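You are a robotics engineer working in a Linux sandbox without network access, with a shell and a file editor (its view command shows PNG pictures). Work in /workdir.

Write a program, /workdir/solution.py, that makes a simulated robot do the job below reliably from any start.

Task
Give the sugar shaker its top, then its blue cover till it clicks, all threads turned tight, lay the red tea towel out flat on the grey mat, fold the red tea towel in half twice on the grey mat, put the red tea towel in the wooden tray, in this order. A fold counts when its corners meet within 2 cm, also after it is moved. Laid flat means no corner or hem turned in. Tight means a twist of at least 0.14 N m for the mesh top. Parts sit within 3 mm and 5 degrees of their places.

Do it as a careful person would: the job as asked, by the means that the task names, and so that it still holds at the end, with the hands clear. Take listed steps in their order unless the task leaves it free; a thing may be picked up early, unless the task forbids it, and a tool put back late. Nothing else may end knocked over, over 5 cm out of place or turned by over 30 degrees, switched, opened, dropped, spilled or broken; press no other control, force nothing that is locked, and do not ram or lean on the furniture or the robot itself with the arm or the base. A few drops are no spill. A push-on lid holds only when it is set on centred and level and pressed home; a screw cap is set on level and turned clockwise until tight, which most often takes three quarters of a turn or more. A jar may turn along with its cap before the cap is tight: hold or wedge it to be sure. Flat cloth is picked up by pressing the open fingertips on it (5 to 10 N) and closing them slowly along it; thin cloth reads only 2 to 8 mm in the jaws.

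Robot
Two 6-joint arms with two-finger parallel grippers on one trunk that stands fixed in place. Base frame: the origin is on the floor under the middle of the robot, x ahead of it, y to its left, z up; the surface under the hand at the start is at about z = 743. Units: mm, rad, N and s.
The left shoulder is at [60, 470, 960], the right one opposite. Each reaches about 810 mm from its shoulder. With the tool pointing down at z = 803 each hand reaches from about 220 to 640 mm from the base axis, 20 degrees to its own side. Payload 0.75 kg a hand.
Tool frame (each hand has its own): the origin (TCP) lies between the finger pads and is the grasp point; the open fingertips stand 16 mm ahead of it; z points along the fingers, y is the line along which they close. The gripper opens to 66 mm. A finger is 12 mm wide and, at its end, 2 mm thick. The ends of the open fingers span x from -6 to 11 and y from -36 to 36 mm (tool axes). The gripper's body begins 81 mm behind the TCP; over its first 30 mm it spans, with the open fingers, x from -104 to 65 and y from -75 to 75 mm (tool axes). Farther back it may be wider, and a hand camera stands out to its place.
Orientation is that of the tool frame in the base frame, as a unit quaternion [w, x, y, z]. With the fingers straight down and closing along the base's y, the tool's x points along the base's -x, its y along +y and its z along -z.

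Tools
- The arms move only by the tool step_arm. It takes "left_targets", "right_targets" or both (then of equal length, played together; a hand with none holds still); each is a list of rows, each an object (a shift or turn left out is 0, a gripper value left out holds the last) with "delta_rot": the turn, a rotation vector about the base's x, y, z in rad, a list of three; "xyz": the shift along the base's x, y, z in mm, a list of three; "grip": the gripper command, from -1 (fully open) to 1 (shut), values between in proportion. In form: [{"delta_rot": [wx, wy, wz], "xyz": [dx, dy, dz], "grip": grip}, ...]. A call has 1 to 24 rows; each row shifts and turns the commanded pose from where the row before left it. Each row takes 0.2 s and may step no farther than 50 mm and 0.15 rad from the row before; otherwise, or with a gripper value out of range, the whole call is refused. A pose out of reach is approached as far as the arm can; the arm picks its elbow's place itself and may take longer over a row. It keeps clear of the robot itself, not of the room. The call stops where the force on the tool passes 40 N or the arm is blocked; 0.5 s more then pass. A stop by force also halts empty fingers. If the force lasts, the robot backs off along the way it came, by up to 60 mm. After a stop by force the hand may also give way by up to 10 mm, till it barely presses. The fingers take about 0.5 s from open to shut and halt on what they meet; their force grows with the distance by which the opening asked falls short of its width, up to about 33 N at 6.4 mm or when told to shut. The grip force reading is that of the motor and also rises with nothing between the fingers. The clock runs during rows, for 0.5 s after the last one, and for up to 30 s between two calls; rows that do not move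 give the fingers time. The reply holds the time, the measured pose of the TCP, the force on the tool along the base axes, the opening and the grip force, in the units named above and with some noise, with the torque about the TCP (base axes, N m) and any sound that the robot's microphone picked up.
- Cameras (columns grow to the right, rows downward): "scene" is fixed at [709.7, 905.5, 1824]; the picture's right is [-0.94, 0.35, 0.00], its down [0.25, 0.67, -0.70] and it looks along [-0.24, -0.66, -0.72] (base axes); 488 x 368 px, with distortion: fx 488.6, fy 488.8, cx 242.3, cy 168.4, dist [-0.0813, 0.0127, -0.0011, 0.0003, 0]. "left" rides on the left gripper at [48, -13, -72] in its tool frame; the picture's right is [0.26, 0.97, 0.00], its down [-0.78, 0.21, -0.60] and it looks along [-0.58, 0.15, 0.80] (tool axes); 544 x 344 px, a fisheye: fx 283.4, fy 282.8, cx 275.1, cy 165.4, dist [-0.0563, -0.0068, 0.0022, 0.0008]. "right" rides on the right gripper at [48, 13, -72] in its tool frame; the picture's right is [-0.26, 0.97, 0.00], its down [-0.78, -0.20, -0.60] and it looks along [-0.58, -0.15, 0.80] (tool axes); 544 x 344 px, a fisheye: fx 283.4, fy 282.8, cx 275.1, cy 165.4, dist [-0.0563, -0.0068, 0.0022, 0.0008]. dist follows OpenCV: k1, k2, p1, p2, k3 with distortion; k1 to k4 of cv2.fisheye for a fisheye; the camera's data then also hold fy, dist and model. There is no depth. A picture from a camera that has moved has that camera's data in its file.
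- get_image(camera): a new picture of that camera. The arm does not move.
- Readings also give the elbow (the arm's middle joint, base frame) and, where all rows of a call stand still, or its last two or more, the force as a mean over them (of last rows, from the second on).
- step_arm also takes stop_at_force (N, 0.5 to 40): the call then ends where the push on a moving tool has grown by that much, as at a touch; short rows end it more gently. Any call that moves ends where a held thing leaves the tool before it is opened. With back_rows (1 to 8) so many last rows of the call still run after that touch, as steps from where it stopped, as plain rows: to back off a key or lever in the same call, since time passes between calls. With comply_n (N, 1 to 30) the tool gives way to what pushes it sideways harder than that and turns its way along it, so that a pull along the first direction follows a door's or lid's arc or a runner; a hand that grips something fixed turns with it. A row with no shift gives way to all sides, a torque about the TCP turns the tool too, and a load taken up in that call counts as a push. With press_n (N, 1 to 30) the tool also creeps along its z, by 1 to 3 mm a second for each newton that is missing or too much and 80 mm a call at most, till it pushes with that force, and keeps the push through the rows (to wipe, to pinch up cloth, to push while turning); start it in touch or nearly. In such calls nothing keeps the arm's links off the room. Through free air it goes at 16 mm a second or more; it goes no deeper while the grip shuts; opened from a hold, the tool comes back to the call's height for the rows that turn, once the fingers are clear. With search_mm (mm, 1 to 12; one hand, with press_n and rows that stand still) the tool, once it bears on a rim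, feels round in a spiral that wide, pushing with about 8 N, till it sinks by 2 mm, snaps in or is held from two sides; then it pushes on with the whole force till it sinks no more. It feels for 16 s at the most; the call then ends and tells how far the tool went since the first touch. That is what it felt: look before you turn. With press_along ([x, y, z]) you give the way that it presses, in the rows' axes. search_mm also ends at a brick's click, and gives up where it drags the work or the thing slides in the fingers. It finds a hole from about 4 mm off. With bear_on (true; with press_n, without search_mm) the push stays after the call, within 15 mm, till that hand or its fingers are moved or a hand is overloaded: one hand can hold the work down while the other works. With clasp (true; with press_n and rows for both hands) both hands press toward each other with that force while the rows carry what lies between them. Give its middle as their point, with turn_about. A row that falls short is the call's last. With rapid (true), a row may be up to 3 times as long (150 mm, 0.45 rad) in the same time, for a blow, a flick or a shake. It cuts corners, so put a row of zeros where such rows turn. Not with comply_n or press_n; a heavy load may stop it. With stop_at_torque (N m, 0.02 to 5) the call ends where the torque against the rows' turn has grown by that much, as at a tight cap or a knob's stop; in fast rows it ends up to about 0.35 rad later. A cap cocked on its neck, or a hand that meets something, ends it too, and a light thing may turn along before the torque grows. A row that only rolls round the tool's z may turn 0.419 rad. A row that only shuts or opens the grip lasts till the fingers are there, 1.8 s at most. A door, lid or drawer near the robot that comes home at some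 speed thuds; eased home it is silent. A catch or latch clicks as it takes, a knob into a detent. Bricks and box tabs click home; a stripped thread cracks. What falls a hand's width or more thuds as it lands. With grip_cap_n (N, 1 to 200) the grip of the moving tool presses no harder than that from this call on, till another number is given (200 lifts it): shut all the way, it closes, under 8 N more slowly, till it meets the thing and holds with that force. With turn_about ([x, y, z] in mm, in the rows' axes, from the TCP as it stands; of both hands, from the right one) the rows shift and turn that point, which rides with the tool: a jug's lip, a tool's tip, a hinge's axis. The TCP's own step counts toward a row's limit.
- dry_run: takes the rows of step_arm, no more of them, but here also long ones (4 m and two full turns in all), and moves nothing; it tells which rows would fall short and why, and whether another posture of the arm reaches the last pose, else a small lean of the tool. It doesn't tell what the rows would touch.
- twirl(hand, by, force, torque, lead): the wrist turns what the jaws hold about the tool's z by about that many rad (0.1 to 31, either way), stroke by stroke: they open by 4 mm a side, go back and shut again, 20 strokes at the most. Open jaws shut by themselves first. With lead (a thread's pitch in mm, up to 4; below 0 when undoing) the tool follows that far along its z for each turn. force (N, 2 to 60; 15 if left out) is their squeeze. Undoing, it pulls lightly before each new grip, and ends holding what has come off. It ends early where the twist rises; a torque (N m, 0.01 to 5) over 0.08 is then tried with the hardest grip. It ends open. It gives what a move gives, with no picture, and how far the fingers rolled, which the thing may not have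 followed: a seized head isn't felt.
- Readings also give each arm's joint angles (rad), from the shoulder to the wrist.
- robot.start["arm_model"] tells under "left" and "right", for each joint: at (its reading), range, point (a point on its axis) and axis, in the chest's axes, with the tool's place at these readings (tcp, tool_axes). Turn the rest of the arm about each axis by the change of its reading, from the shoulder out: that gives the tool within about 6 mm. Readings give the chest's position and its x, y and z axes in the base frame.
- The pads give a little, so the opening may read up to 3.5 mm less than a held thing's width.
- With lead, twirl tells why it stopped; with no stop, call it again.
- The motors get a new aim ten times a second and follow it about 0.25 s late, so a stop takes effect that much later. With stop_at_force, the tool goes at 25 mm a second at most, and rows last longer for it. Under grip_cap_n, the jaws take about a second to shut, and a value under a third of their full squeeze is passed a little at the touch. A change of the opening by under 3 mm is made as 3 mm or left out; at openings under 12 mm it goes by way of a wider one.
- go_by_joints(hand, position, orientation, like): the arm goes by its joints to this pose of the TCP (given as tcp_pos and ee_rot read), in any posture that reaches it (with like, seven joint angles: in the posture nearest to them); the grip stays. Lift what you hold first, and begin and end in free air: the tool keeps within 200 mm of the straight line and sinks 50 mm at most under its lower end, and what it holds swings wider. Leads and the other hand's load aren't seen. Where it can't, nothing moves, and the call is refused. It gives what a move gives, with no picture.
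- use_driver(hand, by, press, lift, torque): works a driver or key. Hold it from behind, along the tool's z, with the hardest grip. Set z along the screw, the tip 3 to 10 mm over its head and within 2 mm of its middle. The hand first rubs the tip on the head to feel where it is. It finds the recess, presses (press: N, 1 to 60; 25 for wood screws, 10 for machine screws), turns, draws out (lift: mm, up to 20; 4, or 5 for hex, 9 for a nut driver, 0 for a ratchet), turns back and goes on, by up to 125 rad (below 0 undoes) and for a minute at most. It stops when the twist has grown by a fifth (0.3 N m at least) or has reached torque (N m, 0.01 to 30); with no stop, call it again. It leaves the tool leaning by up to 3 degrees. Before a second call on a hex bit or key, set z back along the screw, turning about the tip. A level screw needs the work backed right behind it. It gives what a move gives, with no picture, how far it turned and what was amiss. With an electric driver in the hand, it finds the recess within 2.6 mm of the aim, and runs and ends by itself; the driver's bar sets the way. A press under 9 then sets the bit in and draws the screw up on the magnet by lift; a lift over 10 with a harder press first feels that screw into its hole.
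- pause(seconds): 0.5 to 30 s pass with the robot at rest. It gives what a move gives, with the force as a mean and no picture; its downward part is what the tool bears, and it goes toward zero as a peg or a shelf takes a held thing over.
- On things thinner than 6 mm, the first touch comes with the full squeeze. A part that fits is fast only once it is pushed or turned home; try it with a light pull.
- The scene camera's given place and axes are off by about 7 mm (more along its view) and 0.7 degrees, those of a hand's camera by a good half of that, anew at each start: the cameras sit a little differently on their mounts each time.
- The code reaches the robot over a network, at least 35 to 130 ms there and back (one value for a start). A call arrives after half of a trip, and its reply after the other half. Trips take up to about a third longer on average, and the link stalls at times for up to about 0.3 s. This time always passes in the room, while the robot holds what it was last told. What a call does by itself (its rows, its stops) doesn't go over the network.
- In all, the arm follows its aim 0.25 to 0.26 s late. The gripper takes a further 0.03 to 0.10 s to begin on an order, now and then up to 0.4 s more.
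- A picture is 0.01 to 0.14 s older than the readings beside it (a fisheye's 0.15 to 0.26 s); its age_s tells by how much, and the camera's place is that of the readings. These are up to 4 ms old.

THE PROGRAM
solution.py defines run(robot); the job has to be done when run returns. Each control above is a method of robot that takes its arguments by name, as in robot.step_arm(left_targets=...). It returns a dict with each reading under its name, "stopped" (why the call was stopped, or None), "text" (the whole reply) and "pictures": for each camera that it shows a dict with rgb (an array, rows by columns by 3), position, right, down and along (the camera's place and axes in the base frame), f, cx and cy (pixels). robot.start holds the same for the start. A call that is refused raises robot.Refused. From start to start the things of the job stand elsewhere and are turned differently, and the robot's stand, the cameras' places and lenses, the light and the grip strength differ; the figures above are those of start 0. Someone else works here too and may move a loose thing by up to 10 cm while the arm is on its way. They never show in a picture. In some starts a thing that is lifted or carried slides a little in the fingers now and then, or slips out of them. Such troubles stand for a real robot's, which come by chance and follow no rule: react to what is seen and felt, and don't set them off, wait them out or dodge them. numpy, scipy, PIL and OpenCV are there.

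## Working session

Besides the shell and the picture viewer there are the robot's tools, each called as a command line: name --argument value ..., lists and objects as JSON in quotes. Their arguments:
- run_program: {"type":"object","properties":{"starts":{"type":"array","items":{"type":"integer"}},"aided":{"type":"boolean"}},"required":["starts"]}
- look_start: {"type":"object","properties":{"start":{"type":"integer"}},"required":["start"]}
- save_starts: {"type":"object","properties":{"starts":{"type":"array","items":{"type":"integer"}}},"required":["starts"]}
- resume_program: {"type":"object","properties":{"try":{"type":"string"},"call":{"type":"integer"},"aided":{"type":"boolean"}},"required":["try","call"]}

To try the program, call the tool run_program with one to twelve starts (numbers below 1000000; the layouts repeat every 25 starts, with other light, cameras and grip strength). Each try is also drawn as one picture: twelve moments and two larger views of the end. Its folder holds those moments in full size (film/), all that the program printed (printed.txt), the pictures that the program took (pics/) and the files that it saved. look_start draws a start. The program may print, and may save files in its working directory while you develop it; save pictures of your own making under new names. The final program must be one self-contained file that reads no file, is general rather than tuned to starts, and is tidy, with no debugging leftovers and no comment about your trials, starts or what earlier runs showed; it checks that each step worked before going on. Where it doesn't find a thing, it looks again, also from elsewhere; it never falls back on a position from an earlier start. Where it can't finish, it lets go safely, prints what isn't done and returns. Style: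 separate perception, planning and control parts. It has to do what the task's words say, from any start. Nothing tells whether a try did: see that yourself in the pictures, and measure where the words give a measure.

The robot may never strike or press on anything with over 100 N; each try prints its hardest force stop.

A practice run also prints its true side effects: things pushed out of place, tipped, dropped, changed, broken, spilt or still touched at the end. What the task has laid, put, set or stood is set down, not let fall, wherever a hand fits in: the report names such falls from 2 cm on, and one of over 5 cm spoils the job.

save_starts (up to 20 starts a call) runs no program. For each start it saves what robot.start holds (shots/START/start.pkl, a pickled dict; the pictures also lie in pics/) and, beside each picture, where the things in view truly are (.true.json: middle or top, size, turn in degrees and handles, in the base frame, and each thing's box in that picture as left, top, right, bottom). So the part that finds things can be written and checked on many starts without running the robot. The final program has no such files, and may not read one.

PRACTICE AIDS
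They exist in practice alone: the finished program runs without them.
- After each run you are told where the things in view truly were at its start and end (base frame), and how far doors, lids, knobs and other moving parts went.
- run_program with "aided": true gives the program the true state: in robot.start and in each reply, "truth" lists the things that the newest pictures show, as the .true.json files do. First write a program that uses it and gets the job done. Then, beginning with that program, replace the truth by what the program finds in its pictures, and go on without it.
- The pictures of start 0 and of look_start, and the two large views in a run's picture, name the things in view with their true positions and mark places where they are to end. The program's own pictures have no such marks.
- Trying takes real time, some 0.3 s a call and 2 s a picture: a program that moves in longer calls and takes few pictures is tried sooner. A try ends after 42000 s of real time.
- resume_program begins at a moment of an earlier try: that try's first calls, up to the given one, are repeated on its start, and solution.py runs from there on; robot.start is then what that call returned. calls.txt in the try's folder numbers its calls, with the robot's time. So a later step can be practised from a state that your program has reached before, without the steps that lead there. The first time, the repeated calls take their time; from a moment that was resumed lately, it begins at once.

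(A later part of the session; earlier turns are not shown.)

```bash
cd /workdir && cat src/68_cloth.py src/74_fold.py
```

```text
# ======================================================================================
# Planning: handling cloth
# ======================================================================================

PINCH_FORCE = 7.0
THINNEST_GRIP = 0.8
DOWN = [0.0, 0.0, -1.0]


def holds_cloth(arm):
    return THINNEST_GRIP < arm.opening < 25.0


def through(*stations):
    return {hand: [station[hand] for station in stations] for hand in stations[0]}


def pinch_pose(arm, point, closing):
    """Both fingertips on the table round a point, closing along a heading; None if out of reach."""
    azimuth = min(closing + np.pi / 2, closing - np.pi / 2, key=lambda angle: abs(wrap(angle - arm.bearing(point))))
    for lean in np.arange(0.0, 0.85, 0.05):
        pose = tip_pose(at_height(point, MAT_Z + 2), tool_pose(np.zeros(3), azimuth, lean))
        if arm.reaches(pose) and arm.reaches(shifted(pose, 50 * UP)):
            return pose
    return None


def pinch_inside(cloth, arm, opening):
    """The pinch nearest to the middle of the towel that has both fingertips well on the cloth."""
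    closing = arm.bearing(cloth.centre) + np.pi / 2
    offsets = np.mgrid[-90:91:3.0, -90:91:3.0].reshape(2, -1).T
    pads = np.array(list(itertools.product((-opening / 2, 0, opening / 2), (-4, 4))))
    depth = cloth.depth(cloth.centre + offsets[:, None] + pads @ turn(closing * UP)[:2, :2].T).min(1)
    return pinch_pose(arm, cloth.centre + offsets[np.argmin(length(offsets) + 5 * np.clip(12 - depth, 0, None))], closing)


def slide_fingers(rig, shifts, start, end, force, count=10):
    """Changes the opening slowly while the fingertips press down and each hand makes its shift."""
    openings = np.linspace(start, end, count + 1)[1:]
    rig.send({hand: [{"xyz": (shift / count + 0.001 * UP).tolist(), "grip": grip_for(opening)} for opening in openings]
              + [{"xyz": [0.0, 0.0, 0.0]}] * 2 for hand, shift in shifts.items()}, press_n=force, press_along=DOWN)


def pinch(rig, poses, opening, force=PINCH_FORCE, shifts=None):
    """Presses the open fingertips on the cloth and closes them slowly along it."""
    hands = list(poses)
    if any(pose is None for pose in poses.values()):
        raise Failure("the towel lies out of reach")
    rig.move({hand: shifted(pose, 50 * UP) for hand, pose in poses.items()}, grip=grip_for(opening))
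    rig.settle({hand: shifted(pose, 15 * UP) for hand, pose in poses.items()}, tolerance=2.5, speed=120.0)
    rig.move(poses, speed=60.0)
    rig.hold_still(hands, [None] * 3, press_n=force, press_along=DOWN)
    slide_fingers(rig, shifts or dict.fromkeys(hands, np.zeros(3)), opening, 0.0, force)
    rig.hold_still(hands, [grip_for(max(rig.arms[hand].opening for hand in hands) + 4), SHUT, None])
    if not all(holds_cloth(rig.arms[hand]) for hand in hands):
        raise Failure("the fingers closed without the towel")


def carry_cloth(rig, goals, holding, speed=170.0, **options):
    """A move that fails if one of the holding hands loses the towel."""
    reply = rig.move(goals, speed=speed, **options)
    if not all(holds_cloth(rig.arms[hand]) for hand in holding):
        raise Failure("the towel slipped out of the fingers")
    if reply["stopped"]:
        rig.move({hand: goal[-1] if isinstance(goal, list) else goal for hand, goal in goals.items()}, speed=speed)


def lifted(rig, hands, height):
    return {hand: rig.arms[hand].leaned(rig.arms[hand].tip + height * UP, rig.arms[hand].pose) for hand in hands}


def let_go(rig, hands, opening):
    rig.hold_still(hands, [grip_for(opening)])
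    rig.move(lifted(rig, hands, 80.0), speed=120.0)


# ======================================================================================
# Planning: folding the towel and putting it away
# ======================================================================================

STRIP_WIDTH = 136.0
PACKET_LENGTH = 203.0
TWO_LAYERS = 3.2
CREASE_OPENING = 50.0


def crosswise(arm, place, point, tilt=0.0, least_lean=0.0):
    """The pose at a point of a place that closes along its x; the far finger is the lower one if the tilt is above 0."""
    for lean in np.arange(least_lean, 1.2, 0.05):
        pose = place @ tip_pose(point, frame(np.zeros(3), turn(tilt * LEFT)) @ facing(arm.hand, np.zeros(3), lean))
        if arm.reaches(pose) and arm.reaches(shifted(pose, 50 * UP)):
            return pose
    raise Failure("the towel lies out of reach")


def fold_lengthwise(rig, corners):
    """Lifts the flat towel by the middles of its short hems and lays it down doubled; gives the strip's corners."""
    place, poses = towel_place(rig), {}
    for hand, arm in rig.arms.items():
        far, near = corners[1, hand].tip, corners[-1, hand].tip
        along = heading(far - near)
        poses[hand] = pinch_pose(arm, (far + near) / 2 + 13 * level_direction(along - SIDE[hand] * np.pi / 2)[:2], along)
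    pinch(rig, poses, 46.0)
    span = length(rig.arms["left"].tip - rig.arms["right"].tip)

    def station(x, height, tilt=0.0):
        return {hand: crosswise(arm, place, [x, SIDE[hand] * span / 2, height], -tilt) for hand, arm in rig.arms.items()}

    carry_cloth(rig, through(lifted(rig, HANDS, 58.0), station(25.0, 160.0), station(65.0, 160.0)), HANDS, speed=120.0, rest=3)
    carry_cloth(rig, through(station(80.0, 120.0), station(20.0, 90.0), station(-30.0, 50.0, 0.2), station(-80.0, 18.0, 0.4)),
                HANDS, speed=100.0)
    rig.settle(station(-100.0, 8.0, 0.4), speed=80.0, tolerance=3.0)
    rig.hold_still(HANDS, [grip_for(14.0)])
    rig.move({hand: shifted(arm.pose, 70 * UP - 25 * AHEAD) for hand, arm in rig.arms.items()}, speed=80.0)
    corners = survey(rig, place, {hand: (-40, SIDE[hand] * 185) for hand in HANDS}).corners()
    short, long = side_lengths(corners)
    if np.any(np.abs(short - STRIP_WIDTH) > 22) or abs(long[0] - TOWEL_SIZE[1]) > 15 or long[1] < TOWEL_SIZE[1] - 45:
        raise Failure("the first fold did not come out square")
    return corners


def take_strip_middle(rig, arm, corners):
    """Raises a ridge of both layers beside the strip's fold, then takes that ridge by its middle."""
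    hand, left, right = arm.hand, corners[1, "left"].tip, corners[1, "right"].tip
    along = heading(left - right)
    across = level_direction(along - np.pi / 2)[:2]
    middle = (left + right) / 2 - STRIP_WIDTH / 2 * across
    pinch(rig, {hand: pinch_pose(arm, middle - (STRIP_WIDTH / 2 - 26) * across, along)}, 62.0, 8.0)
    axes, floor = arm.pose, arm.tip[2]
    rig.move(lifted(rig, [hand], 18.0), speed=60.0, rest=2)
    for height in (RIDGE_HEIGHT(), 6.0, 4.0):
        rig.hold_still([hand], [grip_for(46.0)])
        rig.settle({hand: arm.leaned(at_height(middle, floor + 20), axes)}, tolerance=3.0, speed=60.0)
        rig.move({hand: arm.leaned(at_height(middle, floor + height), axes)}, speed=40.0, rest=2)
        rig.hold_still([hand], [SHUT, None])
        if arm.opening > TWO_LAYERS:
            return
    raise Failure("the fingers did not get both layers of the folded towel")


def packet_place(rig):
    return mat_frame(rig.calibration.mat) @ frame([(TOWEL_SIZE[0] - MAT_SIZE[0]) / 2 + MAT_MARGIN, -150.0, 0.0])


def lay_packet(rig, arm, place, finish, least_lean=0.0):
    """Draws the hanging packet over the table's edge till the grip is at the finish, and lets go."""

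    def station(x, height, tilt=0.0):
        return {arm.hand: crosswise(arm, place, [x, 0.0, height], tilt, least_lean)}

    carry_cloth(rig, through(station(BEFORE_TABLE, 218.0), station(BEFORE_TABLE, 105.0), station(-70.0, 68.0, 0.2),
                             station(finish - 40, 45.0, 0.3), station(finish - 8, 22.0, 0.3)), [arm.hand], speed=130.0)
    rig.settle(station(finish, 10.0, 0.3), tolerance=4.0, speed=60.0)
    rig.move(station(finish + 12, 12.0, 0.3), grip=grip_for(34.0), speed=30.0, rest=2)
    rig.move(station(finish + 20, 70.0, 0.1), speed=80.0)


def fold_across(rig, corners):
    """Lifts the strip by its middle and lays it on the mat doubled; gives the packet's corners."""
    arm, place = rig.arms["right"], packet_place(rig)
    retire(rig, ["left"])
    take_strip_middle(rig, arm, corners)
    carry_cloth(rig, lifted(rig, [arm.hand], 212.0), [arm.hand], speed=120.0, rest=2)
    lay_packet(rig, arm, place, 62.0)
    return packet_corners(rig, place @ frame([-25.0, 0.0, 0.0]))


def packet_corners(rig, place):
    """The corners of the twice folded towel, which has to lie square."""
    corners = survey(rig, place, {"right": (60, 0)}, {"right": (-70, 0)}).corners()
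    long, short = side_lengths(corners)
    if np.any(np.abs(short - STRIP_WIDTH) > 25) or np.any(np.abs(long - PACKET_LENGTH) > 25):
        raise Failure("the folded towel does not lie square")
    return corners


def find_tray(rig):
    """The tray's frame, from close by."""
    hand = "right"
    tray = spot_tray([rig.look("scene")], 5.0)
    targets = [] if tray is None else [tray[:3, 3]]
    for target in targets + [np.array([x, -450.0, TABLE_Z]) for x in (420.0, 600.0)]:
        for _ in range(3):
            tray = spot_tray([look_down(rig, {hand: target}, 330.0, swing, ahead)[0]
                              for swing, ahead in ((-0.4, 0.1), (0.4, 0.4))], 3.0)
            if tray is None:
                break
            if length((tray[:3, 3] - target)[:2]) < 45:
                return tray
            target = tray[:3, 3]
    raise Failure("the wooden tray was not found")


def take_crease(rig, arm, corners):
    """Pins the packet beside its last fold with one finger and pushes that fold up against it with the other."""
    left, right = corners[1, "left"].tip, corners[1, "right"].tip
    outward = level_direction(heading(left - right) - np.pi / 2)
    crease = frame(at_height((left + right) / 2, MAT_Z), turn(heading(outward) * UP))
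    pose = crosswise(arm, crease, [9 - CREASE_OPENING / 2, 0.0, 4.0], CREASE_TILT())
    pinch(rig, {arm.hand: pose}, CREASE_OPENING, shifts={arm.hand: -CREASE_OPENING / 2 * outward})


def put_in_tray(rig, corners):
    """Takes the packet by its last fold and draws it over the tray's near rim."""
    arm, tray = rig.arms["right"], find_tray(rig)
    take_crease(rig, arm, corners)
    carry_cloth(rig, {arm.hand: [arm.leaned(arm.tip + shift, arm.pose) for shift in (50 * UP - 10 * AHEAD, 215 * UP - 120 * AHEAD)]},
                [arm.hand], speed=120.0)
    lay_packet(rig, arm, tray, PACKET_LENGTH / 2 - CREASE_OPENING + 15, 0.3)
    return packet_corners(rig, tray)
```

```bash
cd /workdir && cat src/70_spread.py src/60_setup.py
```

```text
# ======================================================================================
# Planning: spreading the towel
# ======================================================================================

HANG_POINT = np.array([390.0, 0.0, 1310.0])
CATCH_Z = 860.0
FIRST_DROP = 330.0
LONGEST_DROP = 475.0
CATCH_INSET = 20.0
CORNER_OPENING = 44.0
BEFORE_TABLE = -205.0
MAT_MARGIN = 12.0

# A hold on a corner: the angle from the tool's azimuth to the corner's bisector, how far inside the long and the short
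# hem it is, and whether the cloth is pinched up into a ridge.
Hold = collections.namedtuple("Hold", "angle inset ridged")
CAUGHT = Hold(0.0, np.array([13.0, 20.0]), False)


def side_by_side(x, y, z, span, lean):
    return {hand: facing(hand, [x, y + SIDE[hand] * span / 2, z], lean) for hand in HANDS}


def hanging(hand, inward, roll, place=HANG_POINT, lean=1.4):
    """A hand that holds the towel up, rolled so that a corner caught from below hangs out of it unbent."""
    return tip_pose(place, tool_pose(np.zeros(3), -SIDE[hand] * inward, lean, -SIDE[hand] * roll))


def half_hanging(arm, roll, goal):
    """The pose half way between holding the towel from above and hanging it up, half way to the goal."""
    return hanging(arm.hand, 0.8, roll / 2, (arm.tip + goal) / 2, 0.9)


def catch_lowest_corner(rig, holder, roll, drop):
    """Takes the hanging towel's lowest corner edge-on with the free hand; gives its distance from the grip."""
    catcher, grip = other(holder), HANG_POINT.copy()

    def turns(share):
        return np.radians(10 + 85 * share), np.radians(80 + 40 * share)

    def towel_frame(share):
        return frame(grip, turn(-SIDE[holder] * turns(share)[0] * UP))

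    def holder_pose(share):
        return hanging(holder, turns(share)[0], roll * (2 + share) / 3, grip)

    def catching(share, tip, setback):
        pose = facing(catcher, carry(towel_frame(share), tip) + CATCH_INSET * UP, 1.3, turns(share)[1])
        return shifted(pose, -setback * unit(at_height(pose[:3, 2], 0)))

    def watching(share, tip, swing, distance):
        pose = facing(catcher, np.zeros(3), 0.95, turns(share)[1] + swing)
        eye = carry(towel_frame(share), tip) + 50 * UP - distance * unit(at_height(pose[:3, 2], 0))
        return shifted(pose, eye - carry(pose, rig.calibration.seats[catcher][:3, 3]))

    def sightings(tip, stations, distance):
        """Looks from stations (share of the turn, swing round the tip); gives the tip and the sheet's heading."""
        eyes, guesses, widths = [], [], []
        for share, swing in stations:
            for further in (0.0, 50.0):
                aim = at_height(np.clip(tip, -70, 70), np.clip(tip[2] - further, -LONGEST_DROP - 15, -200))
                carry_cloth(rig, {holder: holder_pose(share), catcher: watching(share, aim, swing, distance + further)},
                            [holder], rest=6)
                camera, to_towel = rig.look(catcher, hide_arms=False), inverse(towel_frame(share))
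                found = lowest_tip(camera, at_height(carry(towel_frame(share), aim), grip[2]))
                if found is not None:
                    eyes.append(carry(to_towel, camera.position))
                    guesses.append(carry(to_towel, found[0]))
                    widths.append(found[1] / length(found[0] - camera.position))
                    tip = meeting_point(eyes, guesses)
                    break
        if len(eyes) < 2 or length(tip[:2]) > 200 or not 150 < -tip[2] < LONGEST_DROP + 50:
            raise Failure("the hanging towel's lowest corner was not seen")
        return tip, sheet_heading([heading(tip - eye) for eye in eyes], np.array(widths) * length(tip - np.array(eyes)))

    rig.hold_still([catcher], [OPEN])
    tip, sheet = sightings(-drop * UP, [(share, 0.0) for share in (0.9, 0.5, 0.1)], 270.0)
    share = min(np.linspace(0, 1, 21), key=lambda share: abs(np.sin(SIDE[holder] * sum(turns(share)) - sheet)))
    grip[2] = np.clip(CATCH_Z - tip[2], grip[2] - 100, grip[2])
    while share > 0.5 and not rig.arms[catcher].reaches(watching(share, tip, 0.0, 230.0)):
        share -= 0.05
    swing = 0.38 if share < 0.42 and rig.arms[catcher].reaches(watching(share, tip, 0.38, 250.0)) else -0.38
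    for _ in range(3):
        carry_cloth(rig, {holder: holder_pose(share), catcher: watching(share, tip, swing, 250.0)}, [holder], rest=4)
        tip = sightings(tip, [(share, swing), (share, 0.0)], 230.0)[0]
        rig.move({catcher: catching(share, tip, 110.0)})
        rig.settle({catcher: [catching(share, tip, 70.0), catching(share, tip, -18.0)]}, tolerance=4.0, speed=120.0)
        rig.hold_still([catcher], [SHUT])
        if holds_cloth(rig.arms[catcher]):
            rig.arms[catcher].hold = CAUGHT
            return length(tip)
        rig.hold_still([catcher], [OPEN])
        rig.move({catcher: catching(share, tip, 110.0)})
    raise Failure("the hanging towel's lowest corner was missed")


def bring_level(rig, holder, roll, span):
    """Brings both hands, each with its corner, to the same height."""
    catcher, level = other(holder), side_by_side(HANG_POINT[0], 0.0, 1100.0, 0.75 * span, 0.3)
    carry_cloth(rig, through({holder: half_hanging(rig.arms[holder], roll, level[holder][:3, 3]),
                              catcher: blend(rig.arms[catcher].pose, level[catcher], 0.5)}, level), HANDS)


def hand_over(rig, holder, roll):
    """Leaves the towel to the other hand, which hangs it up."""
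    taker, aside = other(holder), facing(holder, [HANG_POINT[0], SIDE[holder] * 300, 1080], 0.6)
    rig.hold_still([holder], [OPEN])
    carry_cloth(rig, {holder: aside}, [taker])
    carry_cloth(rig, {taker: [half_hanging(rig.arms[taker], roll, HANG_POINT), hanging(taker, 1.5, roll)]}, [taker])


def holding_corner(arm, tip, inward):
    """The pose in which a held corner points along a level direction into the towel."""
    return arm.leaned(tip, tool_pose(np.zeros(3), heading(inward) - arm.hold.angle))


def pinch_corners(rig, end, corners):
    """Pinches corners of the far (end 1) or near (-1) long hem along that hem, while the inner fingers stay put."""
    poses, shifts = {}, {}
    for hand, corner in corners.items():
        hem, side = (level_direction(heading(corner.inward) + sign * end * SIDE[hand] * np.pi / 4) for sign in (1, -1))
        poses[hand] = pinch_pose(rig.arms[hand], corner.tip + (9 * side + (5 + CORNER_OPENING / 2) * hem)[:2], heading(hem))
        shifts[hand] = CORNER_OPENING / 2 * hem
    pinch(rig, poses, CORNER_OPENING, shifts=shifts)
    for hand, corner in corners.items():
        azimuth = heading(poses[hand][:3, 1]) - np.pi / 2
        rig.arms[hand].hold = Hold(heading(corner.inward) - azimuth, np.array([11.0, CORNER_OPENING + 5]), True)


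def take_corner(rig, hand, corner):
    """Pinches a corner of the far hem after a close look at it."""
    for tries_left in (2, 1, 0):
        corner = ClothMap(look_down(rig, {hand: corner.tip + 30 * corner.inward}, 200.0)).corner(corner.tip, corner.inward)
        try:
            return pinch_corners(rig, 1, {hand: corner})
        except Failure:
            if not tries_left:
                raise
            let_go(rig, [hand], CORNER_OPENING)


def lift_heap(rig, place):
    """Picks the towel up by its middle and hangs it from one hand; gives that hand."""
    hand = nearest_hand(rig, place)
    arm = rig.arms[hand]
    retire(rig, [other(hand)])
    heap = ClothMap([look_down(rig, {hand: place}, 320.0, swing, ahead)[0] for swing, ahead in ((-0.4, 0.1), (0.4, 0.4))],
                    MAT_Z + 10)
    if heap.area < 5000:
        raise Failure("the towel is not where it was seen")
    pinch(rig, {hand: pinch_inside(heap, arm, 44.0)}, 44.0)
    carry_cloth(rig, {hand: [lifted(rig, [hand], 130.0)[hand],
                             facing(hand, at_height((arm.tip + HANG_POINT) / 2, 1150.0), 1.0, 1.2),
                             hanging(hand, 1.5, 0.0)]}, [hand])
    return hand


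def lay_diagonal(rig, span):
    """Draws the towel by its taut diagonal onto the mat, so that both free corners show; the hands keep hold."""
    x, y = rig.calibration.mat[0] - MAT_SIZE[0] / 2 + MAT_MARGIN, max(rig.calibration.mat[1], 0.0)

    def station(x, height):
        return {hand: holding_corner(arm, [x, y + SIDE[hand] * (span - 4) / 2, MAT_Z + height], [0, -SIDE[hand]])
                for hand, arm in rig.arms.items()}

    carry_cloth(rig, through(station(450.0, 320.0), station(600.0, 275.0)), HANDS, rest=2)
    carry_cloth(rig, through(station(570.0, 235.0), station(x + 60, 40.0), station(x, 14.0)), HANDS, speed=140.0, rest=2)


def flaps(camera, grips):
    """Of a towel doubled between two grips: the free end of each hand's long hem, and how surely its flap is on top."""
    long, short = TOWEL_SIZE[::-1] ** 2 / length(TOWEL_SIZE)
    ends, scores = {}, dict.fromkeys(HANDS, 0.0)
    for hand in HANDS:
        along = unit(grips[other(hand)] - grips[hand])
        across = SIDE[hand] * np.array([-along[1], along[0]])
        held = grips[hand] - CATCH_INSET * along
        try:
            ends[hand] = ClothMap([camera]).corner(held + long * along + 0.92 * np.sqrt(long * short) * across,
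                                                   -across - 0.2 * along, 90.0)
        except Failure:
            continue
        hem = ends[hand].tip - held
        scores[hand] = stripes_along(camera, held + 0.28 * hem, held + 0.68 * hem, -SIDE[hand] * unit([-hem[1], hem[0]]))
    return ends, scores


def take_upper_flap(rig, favoured):
    """Moves one hand from the laid diagonal to the free corner on top; gives the other hand and whether it worked."""
    grips = {hand: arm.tip[:2] for hand, arm in rig.arms.items()}
    scores = flaps(rig.look("scene"), grips)[1]
    keeper = max(HANDS, key=lambda hand: scores[hand] + 0.1 * (hand == favoured))
    free = other(keeper)
    let_go(rig, [free], 44.0)
    ends, scores = flaps(look_down(rig, {free: (grips[free] + grips[keeper]) / 2 + [110.0, 0.0]}, 300.0)[0], grips)
    if keeper not in ends or scores[keeper] < scores[free]:
        return keeper, False
    take_corner(rig, free, ends[keeper])
    return keeper, True


def take_long_hem(rig, holder):
    """Changes hands at the hanging towel's lowest corner till a diagonal is held, and from it gets a long hem."""
    roll, drop, favoured = 0.0, FIRST_DROP, None
    for count in range(6):
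        span = catch_lowest_corner(rig, holder, roll, drop)
        bring_level(rig, holder, roll, span)
        holder = other(holder)
        if count and span > TOWEL_SIZE[1] + 30:
            lay_diagonal(rig, min(span, LONGEST_DROP) - CATCH_INSET)
            holder, taken = take_upper_flap(rig, favoured)
            if taken:
                return
            favoured = other(holder)
            carry_cloth(rig, lifted(rig, [holder], 200.0), [holder])
        roll, drop = 3.0, LONGEST_DROP
        hand_over(rig, other(holder), roll)
    raise Failure("no long hem of the towel was caught")


def towel_place(rig):
    """The frame of the spread towel's middle: on the mat, as near to the robot's middle as its margin lets it."""
    slack, mat = (MAT_SIZE - TOWEL_SIZE) / 2 - MAT_MARGIN, mat_frame(rig.calibration.mat)
    return mat @ frame([-slack[0], np.clip(-mat[1, 3], -slack[1], slack[1]), 0.0])


def lay_by_hem(rig, end):
    """Hangs the towel up by the held hem and draws it out flat: by the far hem over the table's edge, or by the near one."""
    place, finish = towel_place(rig), end * TOWEL_SIZE[0] / 2

    def station(x, height):
        return {hand: holding_corner(arm, carry(place, [x - end * arm.hold.inset[0],
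                                                        SIDE[hand] * (TOWEL_SIZE[1] / 2 - arm.hold.inset[1]), height]),
                                     [-end, -SIDE[hand]])
                for hand, arm in rig.arms.items()}

    carry_cloth(rig, through(lifted(rig, HANDS, 70.0), station(-20.0, 230.0), station(-20.0, 310.0)), HANDS)
    if end > 0:
        route = [(BEFORE_TABLE + 12, 300.0), (BEFORE_TABLE + 12, 70.0), (BEFORE_TABLE + 120, 50.0)]
    else:
        route = [(140.0, 290.0), (120.0, 255.0)]
    carry_cloth(rig, through(*[station(*point) for point in route + [(finish - 30 * end, 35.0), (finish, 12.0)]]), HANDS,
                speed=140.0)
    rig.settle(station(finish, 4.0), tolerance=3.0, speed=60.0)
    slide_fingers(rig, {hand: arm.hold.ridged * SIDE[hand] * CORNER_OPENING / 2 * place[:3, 1] for hand, arm in rig.arms.items()},
                  4.0, CORNER_OPENING + 4, 2.0, 8)
    rig.move(lifted(rig, HANDS, 80.0), speed=120.0)


def find_towel(rig):
    """Where the towel lies, roughly: by the scene camera, or else by the hands' cameras."""
    retire(rig, HANDS)
    for y in (None, 420.0, 200.0):
        cameras = ([rig.look("scene")] if y is None else
                   look_down(rig, {hand: np.array([470.0, SIDE[hand] * y]) for hand in HANDS}, 380.0))
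        try:
            cloth = ClothMap(cameras, MAT_Z + 15)
        except Failure:
            continue
        if cloth.area > 8000:
            return cloth.centre
    raise Failure("the red towel was not found")


def survey(rig, place, *stations):
    """Maps the towel from above; each station gives a point of the place's frame for each hand that looks."""
    rise(rig, list(stations[0]), 860.0)
    return ClothMap([camera for station in stations for camera in
                     look_down(rig, {hand: carry(place, [*point, 0.0]) for hand, point in station.items()}, 230.0)])


def lies_flat(rig, cloth, corners):
    """Whether the towel fills its whole rectangle, and that on the mat."""
    place, misses = fit_rectangle(corners, TOWEL_SIZE)
    tips = carry(inverse(mat_frame(rig.calibration.mat)), [at_height(corner.tip, MAT_Z) for corner in corners.values()])
    return max(misses.values()) < 8.5 and cloth.dent(place, TOWEL_SIZE) < 11.5 and np.all(np.abs(tips[:, :2]) < MAT_SIZE / 2 + 5)


def hem_flaws(corners):
    """For both long hems: how much is missing of their length and of their corners."""
    return {end: abs(size - TOWEL_SIZE[1]) + max(corners[end, hand].bluntness for hand in HANDS)
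            for end, size in zip((1, -1), side_lengths(corners)[1])}


def spread_towel(rig):
    """Lays the towel out on the mat, again and again by its better hem, till it is flat; gives its corners."""
    take_long_hem(rig, lift_heap(rig, find_towel(rig)))
    end = 1
    for tries_left in range(6, -1, -1):
        lay_by_hem(rig, end)
        cloth = survey(rig, towel_place(rig), *({hand: (x, SIDE[hand] * y) for hand in HANDS} for x, y in ((115, 185), (-125, 165))))
        corners = cloth.corners()
        if lies_flat(rig, cloth, corners):
            return corners
        flaws = hem_flaws(corners)
        end = end if flaws[end] + 8 < flaws[-end] else -end
        if not tries_left or flaws[end] > 45:
            raise Failure("the towel did not come to lie flat")
        pinch_corners(rig, end, {hand: corners[end, hand] for hand in HANDS})


def put_towel_down(rig):
    """Lays the towel on the mat if a hand holds it up, lets go and takes the hands away."""
    idle, arm = sorted(rig.arms.values(), key=lambda arm: (holds_cloth(arm), arm.tip[2]))
    hand, place = arm.hand, towel_place(rig)
    rig.hold_still([idle.hand], [OPEN])
    retire(rig, [idle.hand])
    if holds_cloth(arm) and arm.tip[2] > MAT_Z + 30:
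        rise(rig, [hand], 1100.0)
        rig.roll(hand, -arm.joints[5])
        route = [at_height(place[:3, 3] * [0.9, 0, 0], 1100.0), carry(place, [0.0, SIDE[hand] * 160, 15.0])]
        rig.move({hand: [arm.leaned(point, upright(arm, point)) for point in route]}, speed=170.0)
    rig.hold_still([hand], [OPEN])
    retire(rig, HANDS)

# ======================================================================================
# Planning: getting ready
# ======================================================================================

TRAVEL_Z = 960.0
CAMERA_LEAN = 0.64


def rest_pose(hand):
    return tool_pose([340.0, SIDE[hand] * 600.0, 1020.0], SIDE[hand] * 0.3)


def viewing_pose(rig, hand, eye, target, azimuth):
    """The tool pose that puts its camera at the eye, aimed at the target, with the fingers toward the azimuth."""
    along = unit(np.asarray(target, float) - eye)
    right = unit(np.cross(level_direction(azimuth), along))
    camera = frame(eye, np.array([right, np.cross(along, right), along]).T)
    return camera @ inverse(rig.calibration.seats[hand])


def facing(hand, tip, lean, inward=np.pi / 2):
    """A pose in which the hand points from its own side toward the other hand's."""
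    return tip_pose(tip, tool_pose(np.zeros(3), -SIDE[hand] * inward, lean))


def nearest_hand(rig, point):
    return min(HANDS, key=lambda hand: rig.arms[hand].distance(point))


def overlooking(rig, hand, target, height, swing=0.0, ahead=0.3):
    """A pose for a picture of a place on the table; the camera aims past it by a share of its height."""
    arm = rig.arms[hand]
    azimuth = arm.bearing(target) + swing
    target = at_height(target, MAT_Z)
    for setback in (0.35, 0.6, 0.9, 1.3):
        eye = target + height * (UP - setback * level_direction(azimuth))
        pose = viewing_pose(rig, hand, eye, target + ahead * height * level_direction(azimuth), azimuth)
        if arm.reaches(pose):
            break
    return pose


def look_down(rig, targets, height, swing=0.0, ahead=0.3):
    """Pictures from above of one place for each hand."""
    rig.move({hand: overlooking(rig, hand, target, height, swing, ahead) for hand, target in targets.items()},
             grip=OPEN, rest=3)
    return [rig.look(hand) for hand in targets]


def rise(rig, hands, z=TRAVEL_Z - 40):
    """Lifts hands to a height, drawing them back where the reach asks, and unwinds their wrists."""
    lifts = {}
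    for hand in hands:
        arm = rig.arms[hand]
        lift = shifted(arm.pose, UP * max(z - arm.position[2], 0))
        while arm.chain.solve(lift, arm.joints)[1] > 0.5 and arm.distance(lift[:3, 3]) > 500:
            lift = shifted(lift, -15 * level_direction(arm.bearing(lift[:3, 3])))
        lifts[hand] = lift
    if any(pose_gap(lifts[hand], rig.arms[hand].pose)[0] > 5 for hand in hands):
        rig.move(lifts, speed=200.0)
    for hand in hands:
        if abs(rig.arms[hand].joints[5]) > 1.6 and abs(rig.arms[hand].joints[3]) < 0.8:
            rig.roll(hand, -rig.arms[hand].joints[5])


def retire(rig, hands):
    """Lifts hands and takes them out to their sides, in the usual posture."""
    hands = [hand for hand in hands if pose_gap(rig.arms[hand].pose, rest_pose(hand))[0] > 25]
    if hands:
        rise(rig, hands)
        rig.move({hand: rest_pose(hand) for hand in hands}, speed=240.0)
    for hand in hands:
        if abs(rig.arms[hand].joints[3]) > 1.5 or pose_gap(rig.arms[hand].pose, rest_pose(hand))[1] > 0.3:
            rig.untangle(hand, rest_pose(hand))


def calibrate(rig):
    """Finds the mat and calibrates the arms and cameras on it."""
    calibration = rig.calibration
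    retire(rig, HANDS)
    shots = [rig.shot("scene")]
    calibration.mat = find_mat([shots[0][1]])
    if calibration.mat is None:
        rig.move({hand: tool_pose([330.0, SIDE[hand] * 260.0, 1080.0], -SIDE[hand] * 1.1) for hand in HANDS}, rest=2)
        calibration.mat = find_mat([rig.shot(hand)[1] for hand in HANDS])
    if calibration.mat is None:
        raise Failure("the grey mat was not found")
    centre = at_height(calibration.mat, MAT_Z)
    stations = [(0, 330, 330, 0.0), (-170, 290, 250, 0.5), (-220, 170, 330, 0.0), (-150, 170, 210, -0.5),
                (-70, 210, 320, -0.6), (-40, 240, 200, 0.0), (20, 300, 250, 0.4)]
    for x, y, z, twist in stations:
        goals = {}
        for hand in HANDS:
            eye = centre + [x, SIDE[hand] * (y + 20), z]
            target = centre + [0.2 * x, 0.2 * SIDE[hand] * y, 0]
            goals[hand] = viewing_pose(rig, hand, eye, target, heading(target - eye) + SIDE[hand] * twist)
        rig.move(goals, speed=240.0, rest=3)
        shots += [rig.shot(hand) for hand in HANDS]
    agreeing = np.array(calibration.fit(shots))
    if min(np.median(agreeing[1::2]), np.median(agreeing[2::2])) < 20:
        raise Failure("the hand cameras could not be calibrated on the mat")
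```

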